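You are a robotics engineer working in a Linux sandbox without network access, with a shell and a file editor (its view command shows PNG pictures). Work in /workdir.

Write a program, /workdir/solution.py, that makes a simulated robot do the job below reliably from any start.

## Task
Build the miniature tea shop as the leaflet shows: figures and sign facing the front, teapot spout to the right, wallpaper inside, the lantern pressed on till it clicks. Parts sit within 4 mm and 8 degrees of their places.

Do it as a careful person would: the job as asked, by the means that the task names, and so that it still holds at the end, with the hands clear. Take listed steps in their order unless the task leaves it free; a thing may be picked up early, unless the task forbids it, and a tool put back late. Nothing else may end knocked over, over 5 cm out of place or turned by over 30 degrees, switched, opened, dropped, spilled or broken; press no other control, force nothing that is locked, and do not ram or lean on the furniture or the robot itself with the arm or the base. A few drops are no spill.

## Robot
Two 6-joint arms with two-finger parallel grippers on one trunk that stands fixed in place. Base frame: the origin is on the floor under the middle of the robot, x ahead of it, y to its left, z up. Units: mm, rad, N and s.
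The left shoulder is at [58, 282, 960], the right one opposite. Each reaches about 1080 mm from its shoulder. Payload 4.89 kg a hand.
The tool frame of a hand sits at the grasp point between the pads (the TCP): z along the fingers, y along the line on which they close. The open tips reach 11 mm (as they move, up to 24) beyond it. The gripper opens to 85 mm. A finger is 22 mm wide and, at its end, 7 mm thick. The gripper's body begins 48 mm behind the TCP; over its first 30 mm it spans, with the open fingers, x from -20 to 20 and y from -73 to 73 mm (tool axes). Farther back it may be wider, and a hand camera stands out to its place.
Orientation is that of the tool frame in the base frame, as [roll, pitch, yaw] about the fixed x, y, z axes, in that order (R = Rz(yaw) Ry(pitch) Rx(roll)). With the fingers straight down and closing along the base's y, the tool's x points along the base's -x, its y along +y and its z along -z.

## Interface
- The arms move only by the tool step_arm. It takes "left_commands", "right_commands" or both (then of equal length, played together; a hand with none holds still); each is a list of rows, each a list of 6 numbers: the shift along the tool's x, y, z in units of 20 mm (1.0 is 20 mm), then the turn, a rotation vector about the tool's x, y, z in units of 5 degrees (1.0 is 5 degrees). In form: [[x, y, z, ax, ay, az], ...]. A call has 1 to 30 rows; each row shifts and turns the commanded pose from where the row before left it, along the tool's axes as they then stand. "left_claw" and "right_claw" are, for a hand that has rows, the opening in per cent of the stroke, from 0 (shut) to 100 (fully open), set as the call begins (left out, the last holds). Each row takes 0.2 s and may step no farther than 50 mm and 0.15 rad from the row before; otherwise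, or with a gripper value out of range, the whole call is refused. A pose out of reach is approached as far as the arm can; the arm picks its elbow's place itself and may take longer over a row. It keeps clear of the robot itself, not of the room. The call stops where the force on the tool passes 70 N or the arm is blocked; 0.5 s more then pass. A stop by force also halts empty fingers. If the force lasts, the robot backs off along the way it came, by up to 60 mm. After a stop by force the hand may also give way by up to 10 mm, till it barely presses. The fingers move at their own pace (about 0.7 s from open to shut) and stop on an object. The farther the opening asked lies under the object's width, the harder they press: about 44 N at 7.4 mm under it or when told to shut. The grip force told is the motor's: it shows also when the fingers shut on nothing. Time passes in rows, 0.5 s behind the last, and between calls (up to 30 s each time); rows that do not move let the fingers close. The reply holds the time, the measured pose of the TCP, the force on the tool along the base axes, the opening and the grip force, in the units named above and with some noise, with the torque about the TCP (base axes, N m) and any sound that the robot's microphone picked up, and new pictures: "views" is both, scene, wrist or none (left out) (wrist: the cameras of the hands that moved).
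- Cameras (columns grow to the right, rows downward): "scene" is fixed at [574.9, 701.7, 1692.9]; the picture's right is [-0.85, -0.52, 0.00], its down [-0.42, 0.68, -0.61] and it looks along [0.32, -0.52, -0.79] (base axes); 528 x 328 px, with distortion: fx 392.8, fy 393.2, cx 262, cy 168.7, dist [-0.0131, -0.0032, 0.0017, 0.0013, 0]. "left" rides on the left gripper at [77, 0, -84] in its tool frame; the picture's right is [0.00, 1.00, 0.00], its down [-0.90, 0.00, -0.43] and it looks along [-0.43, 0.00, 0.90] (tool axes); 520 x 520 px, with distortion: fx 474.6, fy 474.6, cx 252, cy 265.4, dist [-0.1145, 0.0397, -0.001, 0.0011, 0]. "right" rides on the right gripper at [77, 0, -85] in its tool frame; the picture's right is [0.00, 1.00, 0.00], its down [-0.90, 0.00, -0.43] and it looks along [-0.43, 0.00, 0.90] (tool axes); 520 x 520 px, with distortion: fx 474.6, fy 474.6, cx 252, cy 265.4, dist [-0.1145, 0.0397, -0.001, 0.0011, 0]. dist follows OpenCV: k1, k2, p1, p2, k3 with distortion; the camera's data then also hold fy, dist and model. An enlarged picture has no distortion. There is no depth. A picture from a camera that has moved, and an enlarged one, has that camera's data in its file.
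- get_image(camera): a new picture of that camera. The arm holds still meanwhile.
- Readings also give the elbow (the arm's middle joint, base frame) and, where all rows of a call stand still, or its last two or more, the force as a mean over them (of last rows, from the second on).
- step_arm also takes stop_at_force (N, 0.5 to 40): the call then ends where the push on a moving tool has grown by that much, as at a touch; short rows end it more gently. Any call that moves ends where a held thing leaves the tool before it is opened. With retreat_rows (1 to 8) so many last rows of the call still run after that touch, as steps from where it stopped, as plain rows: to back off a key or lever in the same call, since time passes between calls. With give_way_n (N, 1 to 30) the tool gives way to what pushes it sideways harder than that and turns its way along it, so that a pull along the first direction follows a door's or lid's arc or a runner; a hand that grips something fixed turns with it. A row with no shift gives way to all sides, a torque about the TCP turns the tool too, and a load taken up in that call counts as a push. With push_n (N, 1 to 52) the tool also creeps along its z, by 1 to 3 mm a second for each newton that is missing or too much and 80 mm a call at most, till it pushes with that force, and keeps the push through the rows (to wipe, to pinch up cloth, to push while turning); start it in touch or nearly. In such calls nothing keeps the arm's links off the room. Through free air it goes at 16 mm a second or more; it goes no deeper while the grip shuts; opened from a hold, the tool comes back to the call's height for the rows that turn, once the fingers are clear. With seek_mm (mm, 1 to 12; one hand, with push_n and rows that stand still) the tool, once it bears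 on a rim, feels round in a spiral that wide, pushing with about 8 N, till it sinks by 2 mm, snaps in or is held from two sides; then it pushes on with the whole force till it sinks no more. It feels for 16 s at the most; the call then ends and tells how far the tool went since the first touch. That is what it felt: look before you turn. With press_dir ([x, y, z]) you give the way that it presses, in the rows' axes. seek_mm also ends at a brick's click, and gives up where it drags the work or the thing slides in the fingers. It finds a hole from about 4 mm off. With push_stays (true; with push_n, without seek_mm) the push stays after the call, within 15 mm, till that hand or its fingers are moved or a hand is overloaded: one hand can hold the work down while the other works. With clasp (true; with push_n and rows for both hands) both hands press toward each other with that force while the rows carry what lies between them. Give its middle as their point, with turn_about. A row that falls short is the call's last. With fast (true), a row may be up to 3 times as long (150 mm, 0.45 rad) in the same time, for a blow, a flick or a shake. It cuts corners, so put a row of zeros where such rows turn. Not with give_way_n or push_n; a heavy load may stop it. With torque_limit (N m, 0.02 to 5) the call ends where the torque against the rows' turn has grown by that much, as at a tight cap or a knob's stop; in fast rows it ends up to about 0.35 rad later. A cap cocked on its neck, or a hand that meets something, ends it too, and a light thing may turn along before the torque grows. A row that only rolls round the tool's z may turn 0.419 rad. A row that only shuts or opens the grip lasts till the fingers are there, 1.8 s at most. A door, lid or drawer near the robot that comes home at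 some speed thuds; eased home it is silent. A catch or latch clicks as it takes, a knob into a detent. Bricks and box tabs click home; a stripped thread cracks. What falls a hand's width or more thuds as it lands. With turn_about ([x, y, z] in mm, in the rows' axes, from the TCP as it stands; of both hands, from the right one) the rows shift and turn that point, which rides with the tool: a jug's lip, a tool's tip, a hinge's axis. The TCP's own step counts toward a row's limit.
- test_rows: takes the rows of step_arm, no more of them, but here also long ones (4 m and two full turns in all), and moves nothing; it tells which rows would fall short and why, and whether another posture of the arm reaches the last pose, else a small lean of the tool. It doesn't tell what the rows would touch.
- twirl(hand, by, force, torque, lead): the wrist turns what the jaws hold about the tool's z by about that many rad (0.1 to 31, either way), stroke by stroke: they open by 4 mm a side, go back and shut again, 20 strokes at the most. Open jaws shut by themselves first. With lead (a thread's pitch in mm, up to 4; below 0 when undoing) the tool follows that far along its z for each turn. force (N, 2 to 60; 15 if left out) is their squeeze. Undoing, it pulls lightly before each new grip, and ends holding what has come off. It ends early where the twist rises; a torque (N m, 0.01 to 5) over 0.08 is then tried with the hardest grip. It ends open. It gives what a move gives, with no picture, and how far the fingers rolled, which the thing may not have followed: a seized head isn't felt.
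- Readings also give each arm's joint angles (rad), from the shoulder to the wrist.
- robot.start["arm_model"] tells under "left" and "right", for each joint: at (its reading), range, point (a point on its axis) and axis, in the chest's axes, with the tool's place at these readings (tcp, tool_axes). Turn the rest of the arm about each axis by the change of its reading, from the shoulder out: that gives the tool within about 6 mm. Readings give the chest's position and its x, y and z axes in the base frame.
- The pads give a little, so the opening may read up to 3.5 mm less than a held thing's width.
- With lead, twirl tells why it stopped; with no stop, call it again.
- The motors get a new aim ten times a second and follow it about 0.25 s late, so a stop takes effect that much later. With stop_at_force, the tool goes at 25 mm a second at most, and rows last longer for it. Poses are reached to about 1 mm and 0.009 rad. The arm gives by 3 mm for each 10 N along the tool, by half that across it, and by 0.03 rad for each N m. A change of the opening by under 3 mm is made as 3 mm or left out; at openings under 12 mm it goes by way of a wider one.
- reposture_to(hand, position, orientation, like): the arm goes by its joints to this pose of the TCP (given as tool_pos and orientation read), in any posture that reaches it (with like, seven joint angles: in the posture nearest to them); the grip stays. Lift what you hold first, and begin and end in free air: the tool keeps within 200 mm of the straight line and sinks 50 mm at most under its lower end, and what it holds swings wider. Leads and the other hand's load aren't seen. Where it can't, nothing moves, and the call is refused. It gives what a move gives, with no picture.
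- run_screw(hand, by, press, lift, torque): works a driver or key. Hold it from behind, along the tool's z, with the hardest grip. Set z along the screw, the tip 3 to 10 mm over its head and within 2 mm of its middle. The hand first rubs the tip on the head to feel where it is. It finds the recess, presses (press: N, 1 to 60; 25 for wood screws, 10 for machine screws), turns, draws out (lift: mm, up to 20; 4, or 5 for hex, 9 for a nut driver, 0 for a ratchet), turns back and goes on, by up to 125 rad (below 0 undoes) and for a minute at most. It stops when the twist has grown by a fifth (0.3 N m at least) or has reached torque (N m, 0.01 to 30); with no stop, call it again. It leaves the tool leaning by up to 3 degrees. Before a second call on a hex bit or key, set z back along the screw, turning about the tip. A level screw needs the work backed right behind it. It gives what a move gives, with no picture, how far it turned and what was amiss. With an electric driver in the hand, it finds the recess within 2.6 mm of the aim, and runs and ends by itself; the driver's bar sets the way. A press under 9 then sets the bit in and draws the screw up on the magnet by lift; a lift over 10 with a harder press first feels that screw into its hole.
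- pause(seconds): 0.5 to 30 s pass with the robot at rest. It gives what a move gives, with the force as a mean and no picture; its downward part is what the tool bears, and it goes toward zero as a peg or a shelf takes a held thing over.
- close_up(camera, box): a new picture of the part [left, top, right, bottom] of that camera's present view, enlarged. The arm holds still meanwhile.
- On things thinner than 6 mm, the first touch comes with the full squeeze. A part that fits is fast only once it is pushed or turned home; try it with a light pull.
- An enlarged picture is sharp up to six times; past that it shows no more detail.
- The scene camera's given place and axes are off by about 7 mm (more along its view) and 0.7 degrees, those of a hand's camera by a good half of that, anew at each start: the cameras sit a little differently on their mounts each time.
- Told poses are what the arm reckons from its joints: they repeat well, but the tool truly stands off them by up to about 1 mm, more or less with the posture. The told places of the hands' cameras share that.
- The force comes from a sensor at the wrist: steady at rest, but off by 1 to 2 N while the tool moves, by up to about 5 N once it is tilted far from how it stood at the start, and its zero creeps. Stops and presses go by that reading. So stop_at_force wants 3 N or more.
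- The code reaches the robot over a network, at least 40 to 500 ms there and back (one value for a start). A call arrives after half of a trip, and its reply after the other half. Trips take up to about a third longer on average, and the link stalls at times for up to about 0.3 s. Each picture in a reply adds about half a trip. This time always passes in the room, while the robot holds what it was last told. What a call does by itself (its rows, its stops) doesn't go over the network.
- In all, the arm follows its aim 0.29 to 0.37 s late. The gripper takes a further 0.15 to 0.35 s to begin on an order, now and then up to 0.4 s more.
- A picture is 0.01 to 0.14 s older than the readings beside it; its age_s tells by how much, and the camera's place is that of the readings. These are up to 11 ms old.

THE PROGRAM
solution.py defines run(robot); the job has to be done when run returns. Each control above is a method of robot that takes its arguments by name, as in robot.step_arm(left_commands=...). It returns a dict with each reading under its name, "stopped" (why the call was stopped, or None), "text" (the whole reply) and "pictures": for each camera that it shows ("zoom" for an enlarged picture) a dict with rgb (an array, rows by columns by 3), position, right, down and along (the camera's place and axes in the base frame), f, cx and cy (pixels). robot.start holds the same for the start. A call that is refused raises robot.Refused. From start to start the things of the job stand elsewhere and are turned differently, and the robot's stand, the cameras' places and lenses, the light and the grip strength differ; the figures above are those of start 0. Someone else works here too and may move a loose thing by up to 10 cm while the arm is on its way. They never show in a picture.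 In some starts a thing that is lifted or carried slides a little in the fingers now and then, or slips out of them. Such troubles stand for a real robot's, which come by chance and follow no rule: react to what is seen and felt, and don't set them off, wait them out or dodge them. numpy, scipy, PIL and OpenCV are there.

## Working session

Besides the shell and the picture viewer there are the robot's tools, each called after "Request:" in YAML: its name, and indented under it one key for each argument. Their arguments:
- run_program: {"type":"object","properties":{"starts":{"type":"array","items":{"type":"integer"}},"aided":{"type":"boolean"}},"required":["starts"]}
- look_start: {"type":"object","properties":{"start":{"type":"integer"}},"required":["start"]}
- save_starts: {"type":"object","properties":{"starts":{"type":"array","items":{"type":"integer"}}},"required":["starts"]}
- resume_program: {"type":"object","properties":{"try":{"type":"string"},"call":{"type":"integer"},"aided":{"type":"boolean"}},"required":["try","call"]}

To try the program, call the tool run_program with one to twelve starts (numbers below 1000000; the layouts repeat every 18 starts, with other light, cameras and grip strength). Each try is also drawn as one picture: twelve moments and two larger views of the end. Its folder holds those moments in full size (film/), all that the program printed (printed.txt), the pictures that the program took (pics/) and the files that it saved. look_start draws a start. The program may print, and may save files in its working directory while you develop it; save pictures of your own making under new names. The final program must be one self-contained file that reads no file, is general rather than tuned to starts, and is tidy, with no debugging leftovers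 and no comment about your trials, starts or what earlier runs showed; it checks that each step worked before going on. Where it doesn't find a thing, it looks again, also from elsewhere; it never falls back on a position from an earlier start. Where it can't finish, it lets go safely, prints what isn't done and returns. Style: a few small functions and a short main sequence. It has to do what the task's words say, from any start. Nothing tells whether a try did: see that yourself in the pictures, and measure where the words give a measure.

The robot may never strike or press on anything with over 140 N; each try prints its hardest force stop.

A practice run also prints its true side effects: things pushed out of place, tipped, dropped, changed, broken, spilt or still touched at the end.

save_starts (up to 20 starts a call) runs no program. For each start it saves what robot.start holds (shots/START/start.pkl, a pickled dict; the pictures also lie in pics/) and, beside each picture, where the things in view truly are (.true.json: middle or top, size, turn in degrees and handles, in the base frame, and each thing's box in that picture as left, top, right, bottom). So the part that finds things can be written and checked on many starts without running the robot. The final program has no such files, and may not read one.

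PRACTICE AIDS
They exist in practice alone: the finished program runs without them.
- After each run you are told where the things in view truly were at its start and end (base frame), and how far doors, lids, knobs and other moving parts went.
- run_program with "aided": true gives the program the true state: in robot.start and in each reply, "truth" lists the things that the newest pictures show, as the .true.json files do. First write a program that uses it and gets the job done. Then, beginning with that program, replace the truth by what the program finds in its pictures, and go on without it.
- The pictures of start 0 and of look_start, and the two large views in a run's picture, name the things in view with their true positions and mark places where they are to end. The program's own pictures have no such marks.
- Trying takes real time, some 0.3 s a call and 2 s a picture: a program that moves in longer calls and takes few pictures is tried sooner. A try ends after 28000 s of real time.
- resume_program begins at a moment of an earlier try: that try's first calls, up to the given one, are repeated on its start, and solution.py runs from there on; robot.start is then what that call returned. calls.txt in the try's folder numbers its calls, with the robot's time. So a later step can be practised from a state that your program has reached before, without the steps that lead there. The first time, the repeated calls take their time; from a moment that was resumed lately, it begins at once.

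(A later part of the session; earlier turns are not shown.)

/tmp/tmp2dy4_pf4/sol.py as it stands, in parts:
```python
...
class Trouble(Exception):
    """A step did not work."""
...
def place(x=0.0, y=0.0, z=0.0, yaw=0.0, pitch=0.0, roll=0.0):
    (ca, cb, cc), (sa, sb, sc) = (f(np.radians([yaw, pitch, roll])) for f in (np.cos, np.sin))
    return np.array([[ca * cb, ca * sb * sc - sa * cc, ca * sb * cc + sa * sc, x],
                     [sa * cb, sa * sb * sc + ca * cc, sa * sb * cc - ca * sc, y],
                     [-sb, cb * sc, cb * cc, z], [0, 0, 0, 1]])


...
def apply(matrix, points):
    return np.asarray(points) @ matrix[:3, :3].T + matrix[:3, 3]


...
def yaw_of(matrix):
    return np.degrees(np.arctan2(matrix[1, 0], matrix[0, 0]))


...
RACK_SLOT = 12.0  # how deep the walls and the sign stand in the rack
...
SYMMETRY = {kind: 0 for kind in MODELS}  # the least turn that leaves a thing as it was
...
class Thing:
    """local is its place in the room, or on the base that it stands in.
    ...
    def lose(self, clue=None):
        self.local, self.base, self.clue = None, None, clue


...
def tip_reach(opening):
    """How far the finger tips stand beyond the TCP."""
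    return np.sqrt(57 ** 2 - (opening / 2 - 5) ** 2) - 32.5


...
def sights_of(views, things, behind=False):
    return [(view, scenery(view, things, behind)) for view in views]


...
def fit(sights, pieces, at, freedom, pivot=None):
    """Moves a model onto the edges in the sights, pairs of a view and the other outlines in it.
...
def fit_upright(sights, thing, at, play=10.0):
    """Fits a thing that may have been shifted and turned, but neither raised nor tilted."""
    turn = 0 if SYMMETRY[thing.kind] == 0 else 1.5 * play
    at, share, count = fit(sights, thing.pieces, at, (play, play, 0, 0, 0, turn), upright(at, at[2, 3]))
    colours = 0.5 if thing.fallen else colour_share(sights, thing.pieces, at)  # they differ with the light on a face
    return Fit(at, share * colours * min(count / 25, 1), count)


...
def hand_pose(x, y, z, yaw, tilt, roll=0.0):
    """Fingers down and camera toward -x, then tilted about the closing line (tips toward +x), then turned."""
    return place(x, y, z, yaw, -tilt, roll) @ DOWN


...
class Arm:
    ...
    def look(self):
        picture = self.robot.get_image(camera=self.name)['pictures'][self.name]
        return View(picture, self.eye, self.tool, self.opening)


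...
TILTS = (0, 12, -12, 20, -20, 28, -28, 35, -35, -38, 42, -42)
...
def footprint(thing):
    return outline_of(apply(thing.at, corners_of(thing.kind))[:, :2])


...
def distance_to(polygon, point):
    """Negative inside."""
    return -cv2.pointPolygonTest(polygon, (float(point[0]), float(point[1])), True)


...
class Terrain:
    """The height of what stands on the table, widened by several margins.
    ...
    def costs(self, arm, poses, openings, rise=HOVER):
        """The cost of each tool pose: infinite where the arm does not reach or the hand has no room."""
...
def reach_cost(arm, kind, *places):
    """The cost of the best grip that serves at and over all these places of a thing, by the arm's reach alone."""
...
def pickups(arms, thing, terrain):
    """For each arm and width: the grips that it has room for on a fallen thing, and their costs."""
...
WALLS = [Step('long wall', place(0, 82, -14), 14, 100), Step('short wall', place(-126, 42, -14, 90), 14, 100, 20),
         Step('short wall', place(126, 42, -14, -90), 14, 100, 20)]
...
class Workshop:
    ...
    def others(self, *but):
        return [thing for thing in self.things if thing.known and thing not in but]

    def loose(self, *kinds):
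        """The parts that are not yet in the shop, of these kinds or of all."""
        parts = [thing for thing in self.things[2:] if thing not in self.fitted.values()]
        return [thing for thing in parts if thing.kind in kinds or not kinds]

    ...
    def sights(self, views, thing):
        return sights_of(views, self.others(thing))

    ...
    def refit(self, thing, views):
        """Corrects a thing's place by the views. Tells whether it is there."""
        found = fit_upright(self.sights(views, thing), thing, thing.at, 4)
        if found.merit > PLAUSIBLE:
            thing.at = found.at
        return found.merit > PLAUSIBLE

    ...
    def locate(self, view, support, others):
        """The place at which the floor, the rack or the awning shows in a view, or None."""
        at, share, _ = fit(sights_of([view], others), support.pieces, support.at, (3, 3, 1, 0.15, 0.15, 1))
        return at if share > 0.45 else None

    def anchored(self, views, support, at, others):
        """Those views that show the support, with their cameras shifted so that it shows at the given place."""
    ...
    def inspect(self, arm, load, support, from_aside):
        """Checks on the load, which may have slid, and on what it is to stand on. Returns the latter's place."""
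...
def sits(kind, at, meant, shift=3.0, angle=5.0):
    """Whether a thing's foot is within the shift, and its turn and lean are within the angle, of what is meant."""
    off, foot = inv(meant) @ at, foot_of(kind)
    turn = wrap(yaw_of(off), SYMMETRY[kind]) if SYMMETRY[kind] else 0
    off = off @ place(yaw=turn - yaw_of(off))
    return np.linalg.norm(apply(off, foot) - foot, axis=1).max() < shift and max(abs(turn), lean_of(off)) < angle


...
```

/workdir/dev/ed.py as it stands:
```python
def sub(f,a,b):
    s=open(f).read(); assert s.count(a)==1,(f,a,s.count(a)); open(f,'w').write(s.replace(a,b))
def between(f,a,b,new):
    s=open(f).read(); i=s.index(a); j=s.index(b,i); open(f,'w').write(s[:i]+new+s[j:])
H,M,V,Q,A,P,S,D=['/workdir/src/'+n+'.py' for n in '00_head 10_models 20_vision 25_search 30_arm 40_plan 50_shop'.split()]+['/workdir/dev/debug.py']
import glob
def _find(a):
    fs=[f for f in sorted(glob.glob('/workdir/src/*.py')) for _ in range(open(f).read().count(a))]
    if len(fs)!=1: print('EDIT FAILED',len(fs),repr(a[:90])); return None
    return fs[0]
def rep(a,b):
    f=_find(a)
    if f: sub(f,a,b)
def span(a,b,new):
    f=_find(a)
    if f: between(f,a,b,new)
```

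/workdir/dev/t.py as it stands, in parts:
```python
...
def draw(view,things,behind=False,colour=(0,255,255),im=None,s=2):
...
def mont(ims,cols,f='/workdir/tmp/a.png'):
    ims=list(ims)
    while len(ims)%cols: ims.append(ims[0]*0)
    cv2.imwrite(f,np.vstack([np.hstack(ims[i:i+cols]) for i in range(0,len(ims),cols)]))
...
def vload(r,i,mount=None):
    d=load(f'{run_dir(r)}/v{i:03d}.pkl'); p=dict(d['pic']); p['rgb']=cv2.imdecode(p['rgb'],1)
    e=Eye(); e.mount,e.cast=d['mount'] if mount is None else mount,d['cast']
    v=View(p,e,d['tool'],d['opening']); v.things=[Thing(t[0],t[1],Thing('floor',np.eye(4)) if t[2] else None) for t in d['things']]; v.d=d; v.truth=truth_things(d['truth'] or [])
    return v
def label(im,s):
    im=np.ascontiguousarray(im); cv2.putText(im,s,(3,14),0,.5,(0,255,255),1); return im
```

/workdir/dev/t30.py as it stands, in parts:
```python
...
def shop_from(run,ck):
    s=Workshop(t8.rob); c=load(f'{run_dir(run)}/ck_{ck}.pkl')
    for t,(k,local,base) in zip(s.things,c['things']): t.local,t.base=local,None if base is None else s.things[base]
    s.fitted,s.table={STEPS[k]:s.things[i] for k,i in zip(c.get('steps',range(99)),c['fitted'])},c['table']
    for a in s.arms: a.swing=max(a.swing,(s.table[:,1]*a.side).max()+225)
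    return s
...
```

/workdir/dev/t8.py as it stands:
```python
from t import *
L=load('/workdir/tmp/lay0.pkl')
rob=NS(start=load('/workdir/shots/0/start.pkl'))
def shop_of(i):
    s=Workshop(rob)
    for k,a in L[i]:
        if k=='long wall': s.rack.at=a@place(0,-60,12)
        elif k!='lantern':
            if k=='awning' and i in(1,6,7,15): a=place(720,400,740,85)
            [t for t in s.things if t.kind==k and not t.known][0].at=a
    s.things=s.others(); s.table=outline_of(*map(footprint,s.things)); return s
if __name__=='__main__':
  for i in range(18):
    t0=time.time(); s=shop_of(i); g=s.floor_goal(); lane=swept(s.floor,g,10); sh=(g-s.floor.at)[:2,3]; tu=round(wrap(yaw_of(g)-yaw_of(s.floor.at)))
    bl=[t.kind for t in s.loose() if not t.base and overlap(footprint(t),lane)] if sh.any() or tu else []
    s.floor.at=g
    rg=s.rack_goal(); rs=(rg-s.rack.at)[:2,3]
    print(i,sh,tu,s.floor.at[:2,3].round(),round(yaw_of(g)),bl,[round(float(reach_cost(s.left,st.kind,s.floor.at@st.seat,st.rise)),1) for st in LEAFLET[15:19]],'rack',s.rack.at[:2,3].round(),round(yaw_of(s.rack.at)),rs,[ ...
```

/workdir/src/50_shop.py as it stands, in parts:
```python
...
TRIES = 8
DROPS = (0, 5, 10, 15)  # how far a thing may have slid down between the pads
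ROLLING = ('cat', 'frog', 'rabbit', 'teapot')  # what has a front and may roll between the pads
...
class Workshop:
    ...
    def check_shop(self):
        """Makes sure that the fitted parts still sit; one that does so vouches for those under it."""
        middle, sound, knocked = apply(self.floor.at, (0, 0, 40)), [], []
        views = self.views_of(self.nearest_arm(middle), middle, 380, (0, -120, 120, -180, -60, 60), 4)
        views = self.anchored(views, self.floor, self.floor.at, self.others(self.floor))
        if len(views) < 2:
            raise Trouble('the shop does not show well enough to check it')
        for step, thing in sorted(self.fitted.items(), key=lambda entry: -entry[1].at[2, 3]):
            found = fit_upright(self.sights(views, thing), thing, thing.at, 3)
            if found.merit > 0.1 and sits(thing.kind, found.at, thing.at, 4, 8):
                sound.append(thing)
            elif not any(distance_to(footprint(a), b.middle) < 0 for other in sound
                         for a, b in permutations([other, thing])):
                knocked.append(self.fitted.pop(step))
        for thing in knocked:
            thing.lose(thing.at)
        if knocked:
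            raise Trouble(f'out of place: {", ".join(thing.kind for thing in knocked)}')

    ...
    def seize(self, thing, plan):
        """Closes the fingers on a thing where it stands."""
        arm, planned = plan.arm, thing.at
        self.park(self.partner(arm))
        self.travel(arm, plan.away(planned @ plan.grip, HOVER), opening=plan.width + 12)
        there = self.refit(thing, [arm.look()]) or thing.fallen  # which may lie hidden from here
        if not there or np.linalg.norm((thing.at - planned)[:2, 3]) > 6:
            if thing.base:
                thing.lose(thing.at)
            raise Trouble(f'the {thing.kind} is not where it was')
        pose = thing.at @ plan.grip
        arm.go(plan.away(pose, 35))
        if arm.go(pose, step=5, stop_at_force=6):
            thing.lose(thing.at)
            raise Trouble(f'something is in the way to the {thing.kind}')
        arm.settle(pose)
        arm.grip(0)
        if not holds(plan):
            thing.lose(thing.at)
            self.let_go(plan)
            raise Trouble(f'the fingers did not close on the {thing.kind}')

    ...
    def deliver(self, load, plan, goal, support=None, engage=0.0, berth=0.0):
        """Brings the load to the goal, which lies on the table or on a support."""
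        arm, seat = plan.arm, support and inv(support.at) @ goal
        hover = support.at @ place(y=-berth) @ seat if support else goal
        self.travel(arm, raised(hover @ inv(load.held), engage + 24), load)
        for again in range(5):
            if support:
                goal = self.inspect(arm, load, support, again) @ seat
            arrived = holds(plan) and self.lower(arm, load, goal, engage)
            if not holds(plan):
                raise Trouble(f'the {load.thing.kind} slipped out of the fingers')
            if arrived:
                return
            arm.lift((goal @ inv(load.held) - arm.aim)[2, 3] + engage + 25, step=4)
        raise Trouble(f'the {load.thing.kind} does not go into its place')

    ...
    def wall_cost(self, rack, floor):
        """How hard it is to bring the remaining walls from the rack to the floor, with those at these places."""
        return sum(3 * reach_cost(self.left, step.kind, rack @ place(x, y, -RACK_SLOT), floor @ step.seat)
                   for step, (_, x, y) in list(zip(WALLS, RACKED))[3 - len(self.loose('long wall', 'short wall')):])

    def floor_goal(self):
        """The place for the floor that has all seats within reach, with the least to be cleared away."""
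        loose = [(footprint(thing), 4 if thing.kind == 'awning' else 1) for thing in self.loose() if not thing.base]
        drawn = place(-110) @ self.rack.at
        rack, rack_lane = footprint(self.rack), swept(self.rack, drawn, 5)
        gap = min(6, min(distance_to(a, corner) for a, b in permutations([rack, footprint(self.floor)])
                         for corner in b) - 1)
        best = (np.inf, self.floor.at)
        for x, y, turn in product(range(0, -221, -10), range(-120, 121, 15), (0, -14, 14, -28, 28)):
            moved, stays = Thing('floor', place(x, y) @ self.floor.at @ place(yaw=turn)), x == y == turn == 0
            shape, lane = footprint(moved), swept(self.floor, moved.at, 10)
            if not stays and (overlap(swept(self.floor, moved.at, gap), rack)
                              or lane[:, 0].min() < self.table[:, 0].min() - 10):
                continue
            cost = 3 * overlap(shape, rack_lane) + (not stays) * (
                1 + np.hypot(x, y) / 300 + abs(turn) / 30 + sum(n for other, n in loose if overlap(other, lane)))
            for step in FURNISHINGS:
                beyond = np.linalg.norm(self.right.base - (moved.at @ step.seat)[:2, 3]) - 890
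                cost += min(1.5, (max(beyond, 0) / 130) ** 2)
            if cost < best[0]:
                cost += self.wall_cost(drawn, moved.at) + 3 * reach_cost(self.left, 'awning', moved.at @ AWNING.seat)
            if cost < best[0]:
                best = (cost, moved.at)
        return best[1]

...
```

```bash
cd /workdir/dev; sed -n 30,60p t.py; cat ../src/20_vision.py | sed -n 1,215p
```

```text
    return im
def crop(view,im,P,half,s=2,out=300):
    uv,d=view.project(np.array(P,float)); h=half*view.f/d*s; c=(uv+.5)*s
    k=out/(2*h); M=np.array([[-k,0,out/2+k*c[0]],[0,-k,out/2+k*c[1]]])
    return cv2.warpAffine(im,M,(out,out),flags=cv2.INTER_LINEAR)
def mont(ims,cols,f='/workdir/tmp/a.png'):
    ims=list(ims)
    while len(ims)%cols: ims.append(ims[0]*0)
    cv2.imwrite(f,np.vstack([np.hstack(ims[i:i+cols]) for i in range(0,len(ims),cols)]))
def run_dir(r): return sorted(glob.glob(f'/workdir/runs/{r}*'))[0]
def vload(r,i,mount=None):
    d=load(f'{run_dir(r)}/v{i:03d}.pkl'); p=dict(d['pic']); p['rgb']=cv2.imdecode(p['rgb'],1)
    e=Eye(); e.mount,e.cast=d['mount'] if mount is None else mount,d['cast']
    v=View(p,e,d['tool'],d['opening']); v.things=[Thing(t[0],t[1],Thing('floor',np.eye(4)) if t[2] else None) for t in d['things']]; v.d=d; v.truth=truth_things(d['truth'] or [])
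    return v
def label(im,s):
    im=np.ascontiguousarray(im); cv2.putText(im,s,(3,14),0,.5,(0,255,255),1); return im
# ---------------------------------------------------------------- vision

SIDE = 580  # of a straightened picture, px
AREA, CELL = ((560, 1180), (-700, 760)), 3.0  # the part of the table that is searched, and the search grid
CONVINCING, TRACED, PLAUSIBLE = 0.25, 0.21, 0.14  # the least merit to find a thing, a fallen one, to confirm it


def tone(rgb):
    """Two hues and the brightness, as logarithms, so that light and colour cast only add to them."""
    logs = np.log(np.asarray(rgb, np.float32) + 8)
    return logs @ np.float32([[1, 0, 0.13], [-1, -1, 0.13], [0, 1, 0.13]])


TONES = {name: tone(rgb) for name, rgb in COLOURS.items()}


def tip_reach(opening):
    """How far the finger tips stand beyond the TCP."""
    return np.sqrt(57 ** 2 - (opening / 2 - 5) ** 2) - 32.5


def finger_pieces(opening):
    half, tip = opening / 2, tip_reach(opening)
    pieces = []
    for side in (-1, 1):
        pieces += block('black', (-11, 11), (side * half, side * (half + 7.5)), (tip - 60, tip))
        pieces += block('black', (-8, 8), (side * half, side * (half + 14)), (tip - 60, tip - 5))
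        pieces += block('black', (-15, 15), (side * half, side * (half + 33)), (tip - 60, tip - 40))
    return pieces


class Eye:
    """What is learnt about a hand's camera: how it sits on its mount, and its colour cast."""

    def __init__(self):
        self.mount, self.cast = np.eye(4), np.zeros(3, np.float32)


class View:
    """A hand camera's picture without its distortion, with the places of the camera and the fingers."""

    def __init__(self, picture, eye, tool, opening):
        self.f = picture['f']
        lens = np.array([[self.f, 0, picture['cx']], [0, picture['fy'], picture['cy']], [0, 0, 1]])
        ideal = np.array([[self.f, 0, SIDE / 2], [0, self.f, SIDE / 2], [0, 0, 1]])
        u, v = cv2.initUndistortRectifyMap(lens, np.array(picture['dist'], float), None, ideal, (SIDE, SIDE),
                                           cv2.CV_32FC1)
        height, width = picture['rgb'].shape[:2]
        self.rgb = cv2.remap(picture['rgb'].astype(np.float32), u, v, cv2.INTER_LINEAR)
        self.shown = (u > 1) & (v > 1) & (u < width - 2) & (v < height - 2)
        self.raw_tones = tone(cv2.GaussianBlur(self.rgb, (0, 0), 0.8))
        self.told = np.eye(4)
        self.told[:3] = np.c_[picture['right'], picture['down'], picture['along'], picture['position']]
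        self.eye, self.tool, self.fingers = eye, tool, finger_pieces(opening)

    @property
    def camera(self):
        return self.told @ self.eye.mount

    def project(self, points, camera=None):
        camera = self.camera if camera is None else camera
        local = (np.asarray(points) - camera[:3, 3]) @ camera[:3, :3]
        return local[..., :2] / np.maximum(local[..., 2:], 1e-3) * self.f + SIDE / 2, local[..., 2]

    def pixels(self, points):
        """The rows and the columns at which points show."""
        u, v = np.moveaxis(self.project(points)[0].clip(0, SIDE - 1).astype(int), -1, 0)
        return v, u


def in_front(points, camera):
    """The corners of a box or a patch, cut off where it reaches round behind the camera."""
    depth = (points - camera[:3, 3]) @ camera[:3, 2] - 40
    ahead = depth > 0
    a, b = points[ahead, None], points[None, ~ahead]
    part = depth[ahead, None] / (depth[ahead, None] - depth[None, ~ahead])
    return np.vstack([points[ahead], (a + part[..., None] * (b - a)).reshape(-1, 3)])


def outlines(view, pieces, at, layer=0):
    """For each piece in view: its rank in painting, its outline in the picture and in space, and its tone."""
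    camera = view.camera
    eye, result, rank, top = camera[:3, 3], [], 0, np.inf
    for piece in pieces:
        points = apply(at, piece.points)
        if piece.normal is None:
            distances, foot = np.linalg.norm(points - eye, axis=1), piece.points[:, 2].min()
            own = -(distances.max() if len(points) == 8 else distances.mean())  # boxes bear other pieces
            from_below = (eye - at[:3, 3]) @ at[:3, 2] < foot
            rank = min(own, rank - 0.01) if from_below else max(own, rank) if foot > top - 2 else own
            top = piece.points[:, 2].max()
        elif at[:3, :3] @ piece.normal @ (eye - points[0]) <= 0:
            continue
        pixels, depth = view.project(points, camera)
        if len(points) <= 8 and depth.min() < 40 < depth.max():
            points = in_front(points, camera)
            pixels, depth = view.project(points, camera)
        if depth.min() > 10 and (pixels.max(0) > 0).all() and (pixels.min(0) < SIDE).all():
            hull = cv2.convexHull(pixels.astype(np.float32), returnPoints=False)[:, 0]
            shade = TONES[piece.colour] + np.float32([0, 0, piece.light])
            result.append(((layer, rank), pixels[hull], points[hull], depth[hull], shade))
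    return result


def scenery(view, things, behind=False):
    """Outlines of the fingers and of the things; behind tells that the fingers hide nothing that is sought."""
    result = outlines(view, view.fingers, view.tool, -1 if behind else 1)
    for thing in things:
        result += outlines(view, thing.pieces, thing.at)
    return result


def sights_of(views, things, behind=False):
    return [(view, scenery(view, things, behind)) for view in views]


def paint(shapes):
    """A picture that holds the number of the foremost shape, or -1 for the table; and the tones by number."""
    labels = np.full((SIDE, SIDE), -1, np.int32)
    for i in sorted(range(len(shapes)), key=lambda i: shapes[i][0]):
        cv2.fillConvexPoly(labels, np.round(np.clip(shapes[i][1], -2e4, 2e4) * 16).astype(np.int32), i, shift=4)
    return labels, np.array([shape[4] for shape in shapes] + [TONES['table']])


def edge_marks(view, own, others):
    """Points on the visible edges of the own shapes, the edges' normals and the steps in tone across them."""
    labels, tones = paint(own + others)
    labels[~view.shown] = -2
    ends = [np.vstack([np.roll(np.c_[s[1], s[2], s[3], np.full(len(s[3]), i)], shift, 0) for i, s in enumerate(own)])
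            for shift in (0, -1)]
    along = ends[1][:, :2] - ends[0][:, :2]
    length = np.linalg.norm(along, axis=1) + 1e-9
    run = np.cumsum(length)
    spots = np.arange(1, run[-1], max(2.5, run[-1] / 2500))
    edge = np.searchsorted(run, spots)
    a, b, part = ends[0][edge], ends[1][edge], ((run[edge] - spots) / length[edge])[:, None]
    pixels = a[:, :2] * part + b[:, :2] * (1 - part)
    near = part / a[:, 5:6] / (part / a[:, 5:6] + (1 - part) / b[:, 5:6])
    points = a[:, 2:5] * near + b[:, 2:5] * (1 - near)
    normals = along[edge, ::-1] * (1, -1) / length[edge, None]
    inner, outer = (labels[tuple(np.clip(np.round(pixels + k * normals), 0, SIDE - 1).astype(int).T[::-1])]
                    for k in (-1.2, 2))
    steps = tones[inner] - tones[outer]
    keep = ((inner == a[:, 6]) & (outer > -2) & (np.linalg.norm(steps, axis=1) > 0.05)
            & (np.abs(pixels - SIDE / 2) < SIDE / 2 - 3).all(1))
    return points[keep], pixels[keep], normals[keep], steps[keep]


def edge_offsets(view, pixels, normals, steps, reach):
    """How far along each normal the picture has an edge of the expected kind; nan where it has none."""
    offsets = np.arange(-reach - 3, reach + 4)
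    lines = pixels[:, None] + offsets[:, None] * normals[:, None]
    across = (normals[:, ::-1] * (1, -1))[:, None]
    rgb = sum(cv2.remap(view.rgb, (lines + k * across).astype(np.float32), None, cv2.INTER_LINEAR)
              for k in (-1, 0, 1)) / 3
    slope = np.linalg.norm(gaussian_filter1d(rgb, 0.9, axis=1, order=1, mode='nearest'), axis=2)
    tones = tone(rgb)
    seen = tones[:, 1:-5] - tones[:, 5:-1]
    size = np.linalg.norm(steps, axis=1)[:, None]
    agreement = np.einsum('nkc,nc->nk', seen, steps) / size
    likeness = agreement / (np.linalg.norm(seen, axis=2) + 1e-6)
    before, here, after = slope[:, 2:-4], slope[:, 3:-3], slope[:, 4:-2]
    good = (here >= before) & (here > after) & (here > 1.2) & (likeness > 0.5) & (agreement > 0.2 * size)
    merit = good * np.minimum(agreement / size, 1) * likeness * np.exp(-0.7 * (offsets[3:-3] / reach) ** 2)
    best = (np.arange(len(pixels)), merit.argmax(1))
    fine = 0.5 * (before - after)[best] / np.minimum((before - 2 * here + after)[best], -1e-6)
    return np.where(merit[best] > 0, offsets[3:-3][best[1]] + fine, np.nan)


def match_edges(view, pieces, at, others, reach):
    """Model points, normals and the picture's edge points that belong to them; and how many were sought."""
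    own = outlines(view, [piece for piece in pieces if not piece.vague], at)
    marks = edge_marks(view, own, others) if own else [[]]
    if not len(marks[0]):
        return np.zeros((0, 3)), np.zeros((0, 2)), np.zeros((0, 2)), 0
    points, pixels, normals, steps = marks
    offsets = edge_offsets(view, pixels, normals, steps, reach)
    hit = ~np.isnan(offsets)
    return apply(inv(at), points[hit]), normals[hit], (pixels + offsets[:, None] * normals)[hit], len(hit)


def misses(view, matches, at, camera=None):
    points, normals, found, _ = matches
    return ((view.project(apply(at, points), camera)[0] - found) * normals).sum(1)


def fit(sights, pieces, at, freedom, pivot=None):
    """Moves a model onto the edges in the sights, pairs of a view and the other outlines in it.

    freedom tells how far it is likely to be off along and about the axes of pivot.
    Returns the place, the share of the model's edges that were found, and their number.
    """
    pivot, freedom = at if pivot is None else pivot, np.asarray(freedom, float)
    rest, change = inv(pivot) @ at, np.zeros(6)
    for reach in (11, 6, 3, 2):
        matches = [match_edges(view, pieces, pivot @ twist(change) @ rest, others, reach) for view, others in sights]

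        def errors(six):
            moved = pivot @ twist(six) @ rest
            return np.concatenate([misses(view, m, moved) for (view, _), m in zip(sights, matches)])

        error = errors(change)
        slopes = np.array([(errors(change + 0.01 * unit) - error) / 0.01 for unit in np.eye(6)]).T * freedom
        scaled, start = np.zeros(6), change / np.maximum(freedom, 1e-9)
        for width in np.array([1, 0.6, 0.4, 0.3, 0.25, 0.25]) * reach:
            weights = 0.25 / (width ** 2 + (error + slopes @ scaled) ** 2) ** 2 * width ** 2
            scaled = -np.linalg.solve(slopes.T * weights @ slopes + np.eye(6), slopes.T * weights @ error + start)
        change = change + scaled * freedom
    found = int((np.abs(errors(change)) < 1.2).sum())
    return pivot @ twist(change) @ rest, found / max(sum(m[3] for m in matches), 1), found
```

```bash
cd /workdir/dev; grep -h "checked" ../runs/02[89]*/log.txt | sed 's/.*checked //' | python -c "
import sys,re,collections
d=collections.defaultdict(list)
for l in sys.stdin:
    k,m=re.match(r'(.*) m([\d.]+)',l).groups(); d[k].append(float(m))
for k,v in d.items(): v=sorted(v); print(k,len(v),v[:9],v[len(v)//2])
"; grep -l "out of place" ../runs/02[89]*/log.txt; grep -h "out of place" ../runs/02[89]*/log.txt
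```

```text
lantern 49 [0.0, 0.48, 0.48, 0.48, 0.49, 0.54, 0.55, 0.57, 0.57] 0.6
cake 50 [0.14, 0.14, 0.15, 0.24, 0.24, 0.26, 0.26, 0.26, 0.28] 0.62
teapot 49 [0.09, 0.1, 0.19, 0.19, 0.2, 0.23, 0.24, 0.24, 0.3] 0.54
bush 49 [0.63, 0.64, 0.65, 0.65, 0.75, 0.76, 0.77, 0.77, 0.77] 0.81
rabbit 50 [0.58, 0.58, 0.6, 0.61, 0.67, 0.68, 0.69, 0.69, 0.69] 0.72
frog 50 [0.0, 0.51, 0.52, 0.53, 0.55, 0.6, 0.61, 0.61, 0.61] 0.65
urn 55 [0.01, 0.07, 0.09, 0.12, 0.12, 0.13, 0.13, 0.13, 0.14] 0.57
cat 55 [0.01, 0.03, 0.04, 0.04, 0.05, 0.05, 0.05, 0.05, 0.06] 0.57
dresser 54 [0.01, 0.03, 0.04, 0.05, 0.05, 0.06, 0.06, 0.06, 0.06] 0.59
counter 51 [0.08, 0.1, 0.19, 0.21, 0.23, 0.23, 0.23, 0.24, 0.25] 0.3
stool 100 [0.0, 0.07, 0.07, 0.08, 0.08, 0.08, 0.09, 0.09, 0.14] 0.26
table 50 [0.44, 0.45, 0.46, 0.47, 0.53, 0.53, 0.54, 0.54, 0.55] 0.59
plant pot 50 [0.1, 0.11, 0.11, 0.12, 0.12, 0.12, 0.14, 0.14, 0.14] 0.18
lamp post 50 [0.0, 0.49, 0.49, 0.51, 0.54, 0.6, 0.61, 0.61, 0.61] 0.66
awning 13 [0.55, 0.55, 0.56, 0.58, 0.68, 0.68, 0.68, 0.69, 0.69] 0.68
sign 13 [0.18, 0.19, 0.19, 0.21, 0.26, 0.27, 0.29, 0.3, 0.32] 0.29
short wall 33 [0.09, 0.12, 0.14, 0.14, 0.15, 0.16, 0.16, 0.16, 0.17] 0.2
long wall 28 [0.3, 0.3, 0.34, 0.42, 0.45, 0.45, 0.46, 0.49, 0.52] 0.57
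```

```bash
cd /workdir/dev; cat > t43.py <<'E'
from t import *
import collections,re
pos,neg=collections.defaultdict(list),collections.defaultdict(list)
for d in sorted(glob.glob('/workdir/runs/02[89]*')):
    run=d.split('/')[-1]; L=open(d+'/log.txt').read().split('\n')
    for i,l in enumerate(L):
        if 'checked' in l and 'checked' not in L[i-1]:
            ids=[int(re.search(r'pic v(\d+)',x)[1]) for x in L[:i] if 'pic v' in x][-4:]
            vs=[vload(run,k) for k in ids]; things=vs[0].things; fl=things[0]
            vs=Workshop.anchored(NS(locate=lambda *a:Workshop.locate(None,*a)),vs,fl,fl.at,things[1:])
            for th in things[2:]:
                if distance_to(footprint(fl),th.middle)>0: continue
                si=sights_of(vs,[o for o in things if o is not th]); turn=4.5*(SYMMETRY[th.kind]>0)
                at,sh,n=fit(si,th.pieces,th.at,(3,3,0,0,0,turn)); pos[th.kind].append((round(sh,2),run[-3:]))
                if len(neg[th.kind])<15:
                    at,sh,n=fit(si,th.pieces,place(*np.random.choice([-22,22],2))@th.at,(3,3,0,0,0,turn)); neg[th.kind].append(round(sh,2))
for k in pos: print(k,' '.join(f'{a}@{b}' for a,b in sorted(pos[k])[:4]),'med',sorted(pos[k])[len(pos[k])//2][0],'neg',sorted(neg[k])[-3:])
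E
time python t43.py
```

```text
urn 0.13@128 0.22@142 0.28@134 0.31@131 med 0.84 neg [0.07, 0.07, 0.07]
cat 0.16@128 0.22@134 0.26@142 0.3@135 med 0.81 neg [0.05, 0.05, 0.07]
dresser 0.09@128 0.16@131 0.17@129 0.17@142 med 0.76 neg [0.13, 0.2, 0.21]
counter 0.53@142 0.57@142 0.57@146 0.58@128 med 0.66 neg [0.08, 0.09, 0.1]
cake 0.33@130 0.33@130 0.35@130 0.49@135 med 0.86 neg [0.1, 0.11, 0.13]
teapot 0.35@130 0.36@130 0.36@130 0.45@135 med 0.76 neg [0.07, 0.08, 0.08]
stool 0.04@159 0.53@132 0.55@156 0.57@134 med 0.82 neg [0.07, 0.07, 0.08]
table 0.56@130 0.57@130 0.57@134 0.59@130 med 0.7 neg [0.09, 0.09, 0.1]
frog 0.02@159 0.68@130 0.69@134 0.72@130 med 0.84 neg [0.04, 0.04, 0.04]
rabbit 0.79@130 0.79@130 0.8@130 0.8@134 med 0.9 neg [0.04, 0.05, 0.05]
plant pot 0.42@134 0.45@130 0.45@130 0.47@136 med 0.56 neg [0.11, 0.13, 0.14]
lamp post 0.0@149 0.73@134 0.78@130 0.78@130 med 0.95 neg [0.05, 0.05, 0.05]
bush 0.76@134 0.78@130 0.78@130 0.79@130 med 0.95 neg [0.01, 0.02, 0.03]
lantern 0.0@149 0.67@130 0.68@130 0.68@134 med 0.83 neg [0.02, 0.02, 0.03]
awning 0.73@130 0.74@130 0.74@130 0.76@134 med 0.87 neg [0.23, 0.23, 0.26]
long wall 0.5@130 0.51@130 0.51@130 0.65@134 med 0.82 neg [0.1, 0.1, 0.18]
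short wall 0.31@142 0.43@128 0.46@134 0.46@134 med 0.54 neg [0.12, 0.14, 0.14]
sign 0.42@130 0.45@130 0.46@130 0.48@134 med 0.62 neg [0.09, 0.15, 0.16]
real	2m53.937s
user	2m52.438s
sys	0m0.573s
```

```bash
cd /workdir/dev; grep -h "seek_mm\|inspect rack" ../runs/029_start158/log.txt | sed 's/  */ /g' | cut -c1-400 | head -7; cat show.py; grep -n "pic v" ../runs/029_start158/log.txt | awk -F'[][|]' '$2>712 && $2<735'
```

```text
[596|1603] ~ left {'push_n': 10, 'seek_mm': 4} pos [678.4, 88.3, 871.7] F [0.9, -0.2, 1.9] T [0.11, 0.12, 0.05] open 8.2 the left tool went since the first touch: [0.6, 1.4, -9.1] | stopped in row 4 (left hand): it sank and bears again, or is held from two sides; cp is now the measured one
[715|1987] inspect rack [ 1.3 -1.5 0.3 0.1 0. 0. ] 0.99 aside [ 0. -1.4 0.6 -1. -0.2 -0.1] [0.82, 0.87] [0.55, 0.48] true None
[721|2012] ~ left {'push_n': 10, 'seek_mm': 4} pos [927.3, 471.1, 834.4] F [-3.1, 1.7, 9.4] T [0.3, -0.25, 0.39] open 67.9 the left tool went since the first touch: [0.6, 0.3, -0.8]
[730|2036] inspect rack [-0.1 -0.1 0.3 0. 0. 0. ] 0.98 aside [-0.1 0.6 0.8 0.4 -0. 0. ] [0.82, 0.83] [0.56, 0.51] true None
[733|2057] ~ left {'push_n': 10, 'seek_mm': 4} pos [927.3, 471.8, 833.2] F [-3.1, -1.0, 9.3] T [0.2, -0.16, 0.4] open 67.9 the left tool went since the first touch: [0.7, 0.3, -1.0]
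[742|2080] inspect rack [ 0.2 -0.2 0.4 0. -0. -0. ] 0.99 aside [0.2 0.4 1.1 0.3 0.2 0.3] [0.81, 0.86] [0.55, 0.47] true None
[748|2106] ~ left {'push_n': 10, 'seek_mm': 4} pos [925.9, 470.0, 832.1] F [-2.0, -0.8, 9.0] T [0.35, -0.24, 0.08] open 67.9 the left tool went since the first touch: [0.2, -0.5, -1.1]
from t import *
# show.py run cols scale i j k...  : pictures with the models as believed at the NEXT picture (i+ = next state)
r,cols,s=sys.argv[1],int(sys.argv[2]),float(sys.argv[3]); ims=[]
for a in sys.argv[4:]:
    v=vload(r,int(a.rstrip('+-'))); th=vload(r,int(a[:-1])+1).things if a[-1]=='+' else [] if a[-1]=='-' else v.things
    im=draw(v,th,behind=v.d['opening']<60,s=s)[::-1,::-1]; m=int(25*s)
    ims.append(label(im[m:-m,m:-m],f"{a} {v.d['hand']} {v.d['by'][0]}"))
mont(ims,cols)
478:[713|1978]   pic v176 right views_of
483:[723|2014]   pic v177 left inspect
484:[726|2024]   pic v178 right views_of
485:[728|2027]   pic v179 right views_of
```

```bash
cd /workdir/dev; cat > /tmp/e.py <<'E'
from ed import *
rep('''        middle, sound, knocked = apply(self.floor.at, (0, 0, 40)), [], []
''','''        middle, knocked = apply(self.floor.at, (0, 0, 40)), []
        sound = [thing for thing in self.loose('awning') if thing.base]
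''')
rep('''            found = fit_upright(self.sights(views, thing), thing, thing.at, 3)
            if found.merit > 0.1 and sits(thing.kind, found.at, thing.at, 4, 8):
''','''            freedom = (3, 3, 0, 0, 0, 4 * (SYMMETRY[thing.kind] > 0))
            at, share, _ = fit(self.sights(views, thing), thing.pieces, thing.at, freedom)
            if share > 0.22 and sits(thing.kind, at, thing.at, 4, 8):
''')
span('''        there = self.refit(thing, [arm.look()]) or thing.fallen''','''        pose = thing.at @ plan.grip
''','''        there = self.refit(thing, [arm.look()]) and np.linalg.norm((thing.at - planned)[:2, 3]) < 6
        if thing.fallen and not there:  # it may lie hidden from here
            thing.at = planned
        elif not there:
            if thing.base:
                thing.lose(thing.at)
            raise Trouble(f'the {thing.kind} is not where it was')
''')
rep('''        for again in range(5):
            if support:
                goal = self.inspect(arm, load, support, again) @ seat
''','''        for again, shift in enumerate(PROBES):
            if support:
                goal = self.inspect(arm, load, support, again) @ place(*shift * seat[:3, 1] * (1, 1, 0)) @ seat
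''')
rep('''DROPS = (0, 5,''','''PROBES = (0, 0, 1.5, -1.5, 0, 3, -3)  # where a seat is tried, across the thing
DROPS = (0, 5,''')
span('''        return sum(3 * reach_cost(self.left, step.kind, rack @ place(x, y, -RACK_SLOT)''','''    def floor_goal''','''        pairs = zip((step for step in WALLS if step not in self.fitted), self.loose('long wall', 'short wall'))
        return sum(min(60, 3 * reach_cost(self.left, step.kind, rack @ wall.local, floor @ step.seat))
                   for step, wall in pairs if wall.base is self.rack)

''')
E
PYTHONPATH=. python /tmp/e.py; for s in 144 146 157; do python sum.py 029_start$s | egrep "==|DROP|TROUBLE|hunted|rescue" | cut -c1-150 | uniq -f3 | head -14; done; ls ../runs/029_start144 | grep -v "^v\|^ck" 
```

```text
== 029_start144
counter: [238|639] !! TROUBLE the right hand was stopped on its way (stopped in row 5 (right hand): the held thing left the tool; the commanded pose i
counter: [272|773] hunted counter(974.9,-188.9,775,81.7) None fallen
counter: [272|773] rescue NONE
counter: [272|773] rescue shove right (987.8,-262.9,791.4,21.7) y-158t-12r0 [-22.2 55.7]
counter: [294|885] hunted counter(961.3,-146.3,774.9,77.8) None fallen
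counter: [294|885] rescue right w31 c5 y-127t17r57>y-90t-60r-0 (780,-250,798,0) up [1 0 0]
counter: [332|1017] hunted counter(786.5,-251.9,794,-6.7) None fallen
counter: [332|1017] rescue left w30 c2.5 y173t-54r-0>y-90t30r0 (760,-250,740,90) up [0 0 1]
short wall: [787|2144] INJECTED DROP short wall (829.4,324.7,1027.3,147.5)
short wall: [791|2150] !! TROUBLE the left hand was stopped on its way (injected drop)
short wall: [824|2267] hunted short wall(842.1,336.4,765,33.9) None fallen
short wall: [824|2267] rescue left w68 c3.3 y-56t29r0>y168t-60r0 (970.5,496.2,750,-102.1) up [0 0 1] R
short wall: [872|2422] hunted short wall(970.1,496.6,750,-102.1) rack
== 029_start146
long wall: [558|1368] INJECTED DROP long wall (797.7,187.2,1021.7,178)
long wall: [562|1373] !! TROUBLE the left hand was stopped on its way (injected drop)
long wall: [595|1496] hunted long wall(807.6,150.4,823.4,167.6) None fallen
long wall: [595|1496] rescue NONE
long wall: [628|1649] hunted long wall(829.7,245.6,743.7,-12.4) None fallen
long wall: [628|1649] rescue NONE
long wall: [662|1801] hunted long wall(807.7,150.4,823.2,167.6) None fallen
long wall: [662|1801] rescue NONE
long wall: [695|1952] hunted long wall(829.6,245.5,743.6,-12.4) None fallen
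long wall: [695|1952] rescue NONE
== 029_start157
long wall: [502|1336] INJECTED DROP long wall (886.7,256.1,1020.9,-80.9)
long wall: [506|1342] !! TROUBLE the left hand was stopped on its way (injected drop)
long wall: [539|1468] hunted long wall(914,360.4,774.1,-79.7) None fallen
long wall: [539|1468] rescue NONE
long wall: [572|1621] hunted long wall(914.1,360.8,774.4,-79.7) None fallen
long wall: [572|1621] rescue NONE
long wall: [605|1775] hunted long wall(914,360.8,774.1,-79.7) None fallen
long wall: [605|1775] rescue NONE
long wall: [638|1924] hunted long wall(914,360.6,774.4,-79.7) None fallen
long wall: [638|1924] rescue NONE
calls.txt
film
film.png
log.txt
pics
printed.txt
solution.py
```

```bash
cd /workdir/dev; python sum.py 029_start144 | egrep "==|DROP|TROUBLE|hunted|rescue" | cut -c1-150 | sed -n 15,22p; for s in 144 146 157; do grep "pic v\|fallen?" ../runs/029_start$s/log.txt | tail -n 10 | egrep "fallen|pic" | sed -n '1p;10p' | cut -c1-150; done;  grep "pic v\|fallen?" ../runs/028_start136/log.txt | tail -n 10 | sed -n '1p;10p' | cut -c1-150
```

```text
short wall: [929|2580] INJECTED DROP short wall (787.3,102.8,1024.8,-171.1)
short wall: [933|2586] !! TROUBLE the left hand was stopped on its way (injected drop)
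short wall: [967|2706] hunted short wall(683.2,156.7,772.6,-162.3) None fallen
short wall: [967|2706] rescue NONE
short wall: [1001|2858] hunted short wall(683.3,156.8,773,-162.4) None fallen
short wall: [1001|2858] rescue NONE
short wall: [1035|3008] hunted short wall(683.3,156.8,772.8,-162.4) None fallen
short wall: [1035|3008] rescue NONE
[1055|3105]    pic v286 left views_of
[1070|3161]    fallen? short wall m0.35 n2342 [703.9  92.  773. ] up [ 2.  -9.8  0. ] lean 90 true None 8 27s
[680|1895]    pic v183 left views_of
[695|1952]    fallen? long wall m0.41 n2748 [818.6 197.9 783.3] up [0.1 7.8 6.3] lean 51 true [ 0.4  0.1 -0.3 -0.6 51. ] 8 48s
[623|1868]    pic v174 left views_of
[638|1924]    fallen? long wall m0.45 n5995 [974.8 371.3 761.8] up [ 0.3 -9.8 -2. ] lean 102 true [ -0.8  -0.3   0.2  -0.3 103. ] 8 51s
[842|2535]    pic v232 left views_of
[857|2590]    fallen? short wall m0.39 n3297 [1009.7   36.8  743.7] up [ -0.  -10.    0.1] lean 89 true None 8 23s
```

```bash
cd /workdir/dev; cat > q.py <<'E'
from t import *
ims=[]
for r,i in (('029_start144',286),('029_start146',183),('029_start157',174),('028_start136',232)):
    for k in (0,2):
        v=vload(r,i+k); im=draw(v,[],s=.7)[::-1,::-1]; ims.append(label(im[18:-18,18:-18],f'{r} {i+k}'))
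mont(ims,4)
E
python q.py
```

```text
(no output)
```

View /workdir/tmp/a.png

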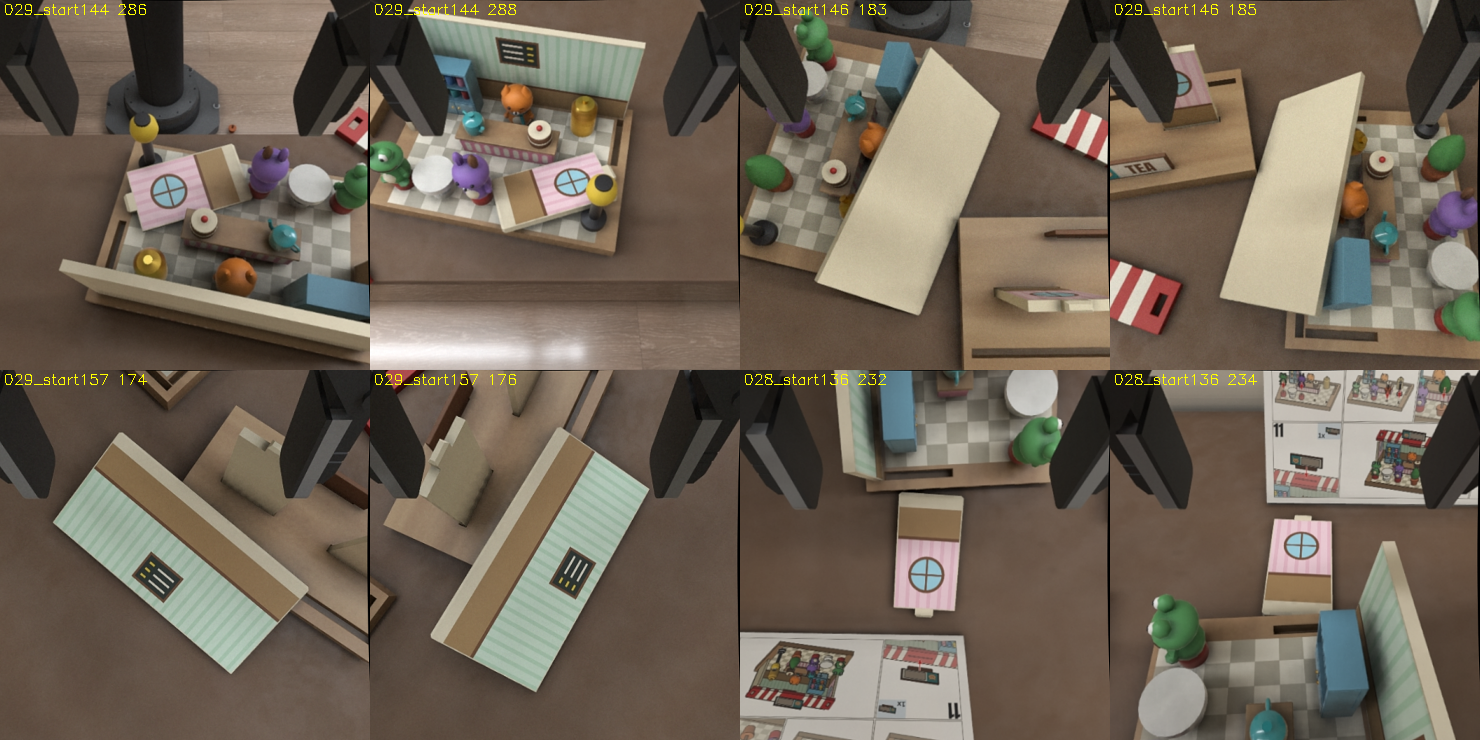

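```bash
cd /workdir/dev; cat > nat.py <<'E'
import glob,re,sys
n=0
for d in sorted(glob.glob('/workdir/runs/0[1-9]*')):
    try: L=open(d+'/log.txt').read().split('\n')
    except: continue
    if d.split('/')[-1]<(sys.argv+['018'])[1] or any('resumed' in l for l in L[:5]): continue
    n+=1; cur='?'; t0=0; out=[]; last=''
    for l in L:
        m=re.match(r'\[(\d+)\|(\d+)\] *(.*)',l)
        if not m: continue
        b=m[3]
        if b.startswith(('install','carry','seize')): cur=re.sub(r'^\w+ ','',b).split('(')[0]
        if "claw': 0.0" in b: t0=int(m[2])
        if b.startswith('~') and 'left the tool' in b:
            out.append(f"{cur} +{int(m[2])-t0}s {[round(float(x)) for x in re.search(r'pos .(.*?). F',b)[1].split(',')]}")
        if 'SLID' in b: out.append(f'({cur})')
    if out: print(d.split('/')[-1].replace('start',''),'; '.join(out))
print(n)
E
python nat.py
```

```text
018_38 (urn); (long wall); (short wall)
018_41 (long wall); (short wall); (short wall); (short wall); (sign)
018_50 (long wall); (short wall); (short wall)
019_57 (dresser)
020_74 (urn)
020_81 (counter); (table)
021_72 (dresser); (table); (frog); sign +4s [885, 459, 860]
021_73 counter +3s [789, -378, 842]; (counter); (table); short wall +22s [699, -136, 1008]
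021_76 short wall +7s [837, 248, 1028]
021_77 counter +14s [748, 10, 884]
021_82 (counter); (stool); (lantern); short wall +10s [923, 66, 1007]
021_84 (teapot); long wall +4s [940, 395, 935]; (awning)
021_89 (table); (awning)
022_76 short wall +7s [836, 249, 1014]
023_84 counter +2s [973, -156, 798]
026_101 cat +8s [778, 92, 893]
026_103 (lantern)
026_104 (urn); (table)
026_105 (urn); (stool); (lantern)
026_96 (stool)
026_98 (dresser); (counter); (cake); awning +9s [753, 222, 932]
027_108 (table)
027_110 (urn)
027_111 (cat); (table); (lantern)
027_115 (cat)
027_118 (cat); (teapot)
028_127 (dresser)
028_129 (cat); (dresser); (teapot)
028_130 (cat); (counter); (cake)
028_131 (cat)
028_132 (stool)
028_134 (table)
028_135 (urn); (cat)
028_136 (cat); (stool); (frog); short wall +12s [921, 47, 955]
028_137 (teapot); (awning)
028_141 (counter); (stool); (awning)
028_142 (urn); awning +7s [735, 279, 932]
029_144 (cat); counter +6s [1020, -206, 949]; (table); (bush)
029_146 (urn)
029_147 (table); (frog); short wall +15s [925, 534, 908]
029_152 (cat); (cake)
029_157 (dresser); (counter); (table)
029_158 (dresser); (counter); (table)
029_159 (urn); (stool)
029_161 (dresser); counter +7s [814, 50, 885]
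64
```

```bash
cd /workdir/dev; ls ../runs/028_start136/ck_r* ../runs/029_start1{44,46,57}/ck_r* | sed 's/.*runs.//' | tr '\n' ' '; cat > q.py <<'E'
from t30 import *
s=shop_from('028_start136',sorted(glob.glob('/workdir/runs/028_start136/ck_r*'))[0].split('ck_')[1][:-4]); th=[t for t in s.loose() if t.fallen][0]
print(s.floor.at[:3,3],yaw_of(s.floor.at),th.middle)
T=Terrain(s.others(th))
for dx,dy,yaw in [(0,y,0) for y in (-150,-100,-60,-25,25,60,100,150)]+[(0,0,30),(0,0,-30),(0,-20,30),(0,20,-30)]:
    at=place(dx,dy)@place(*th.middle)@place(yaw=yaw)@place(*-th.middle)@th.at
    print(dx,dy,yaw,[round(c.min(initial=np.inf),1) for a,w,p,c in pickups(s.arms,Thing(th.kind,at),T) if w==68])
turns=np.array([hand_pose(0,0,0,yaw,tilt)@place(z=-tip_reach(0)) for yaw in range(0,360,15) for tilt in TILTS]); turns[:,2,3]+=2+11*np.abs(turns[:,2,0])
B=Terrain(s.others())
for y in (-100,-60,-20,95,130,170):
    print(y,[[round(B.costs(a,place(x,y,740)@turns,(0,)).min(),1) for a in s.arms] for x in (950,970,990,1010,1030)])
E
python q.py | sed 's/np.float64//g'
```

```text
028_start136/ck_r645.pkl 028_start136/ck_r680.pkl 028_start136/ck_r715.pkl 028_start136/ck_r750.pkl 028_start136/ck_r786.pkl 028_start136/ck_r821.pkl 028_start136/ck_r857.pkl 029_start144/ck_r1001.pkl 029_start144/ck_r1035.pkl 029_start144/ck_r1070.pkl 029_start144/ck_r272.pkl 029_start144/ck_r294.pkl 029_start144/ck_r332.pkl 029_start144/ck_r824.pkl 029_start144/ck_r967.pkl 029_start146/ck_r595.pkl 029_start146/ck_r628.pkl 029_start146/ck_r662.pkl 029_start146/ck_r695.pkl 029_start157/ck_r539.pkl 029_start157/ck_r572.pkl 029_start157/ck_r605.pkl 029_start157/ck_r638.pkl [794.95  63.76 762.  ] -177.22493535923533 [1009.72   36.81  743.97]
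0 -150 0 [(1.5), (inf)]
0 -100 0 [(inf), (inf)]
0 -60 0 [(inf), (inf)]
0 -25 0 [(inf), (inf)]
0 25 0 [(inf), (inf)]
0 60 0 [(inf), (inf)]
0 100 0 [(inf), (inf)]
0 150 0 [(inf), (1.4)]
0 0 30 [(inf), (inf)]
0 0 -30 [(inf), (inf)]
0 -20 30 [(inf), (inf)]
0 20 -30 [(inf), (inf)]
-100 [[(0.0), (4.8)], [(0.0), (inf)], [(0.0), (inf)], [(0.0), (inf)], [(0.0), (inf)]]
-60 [[(0.0), (inf)], [(0.0), (inf)], [(0.0), (inf)], [(0.0), (inf)], [(0.0), (inf)]]
-20 [[(inf), (inf)], [(0.0), (inf)], [(0.0), (inf)], [(0.0), (inf)], [(0.0), (inf)]]
95 [[(inf), (inf)], [(inf), (0.5)], [(inf), (0.0)], [(inf), (0.0)], [(inf), (0.4)]]
130 [[(inf), (0.0)], [(inf), (0.0)], [(inf), (0.0)], [(inf), (0.0)], [(inf), (0.0)]]
170 [[(inf), (0.0)], [(inf), (0.0)], [(inf), (0.0)], [(inf), (0.0)], [(inf), (0.0)]]
```

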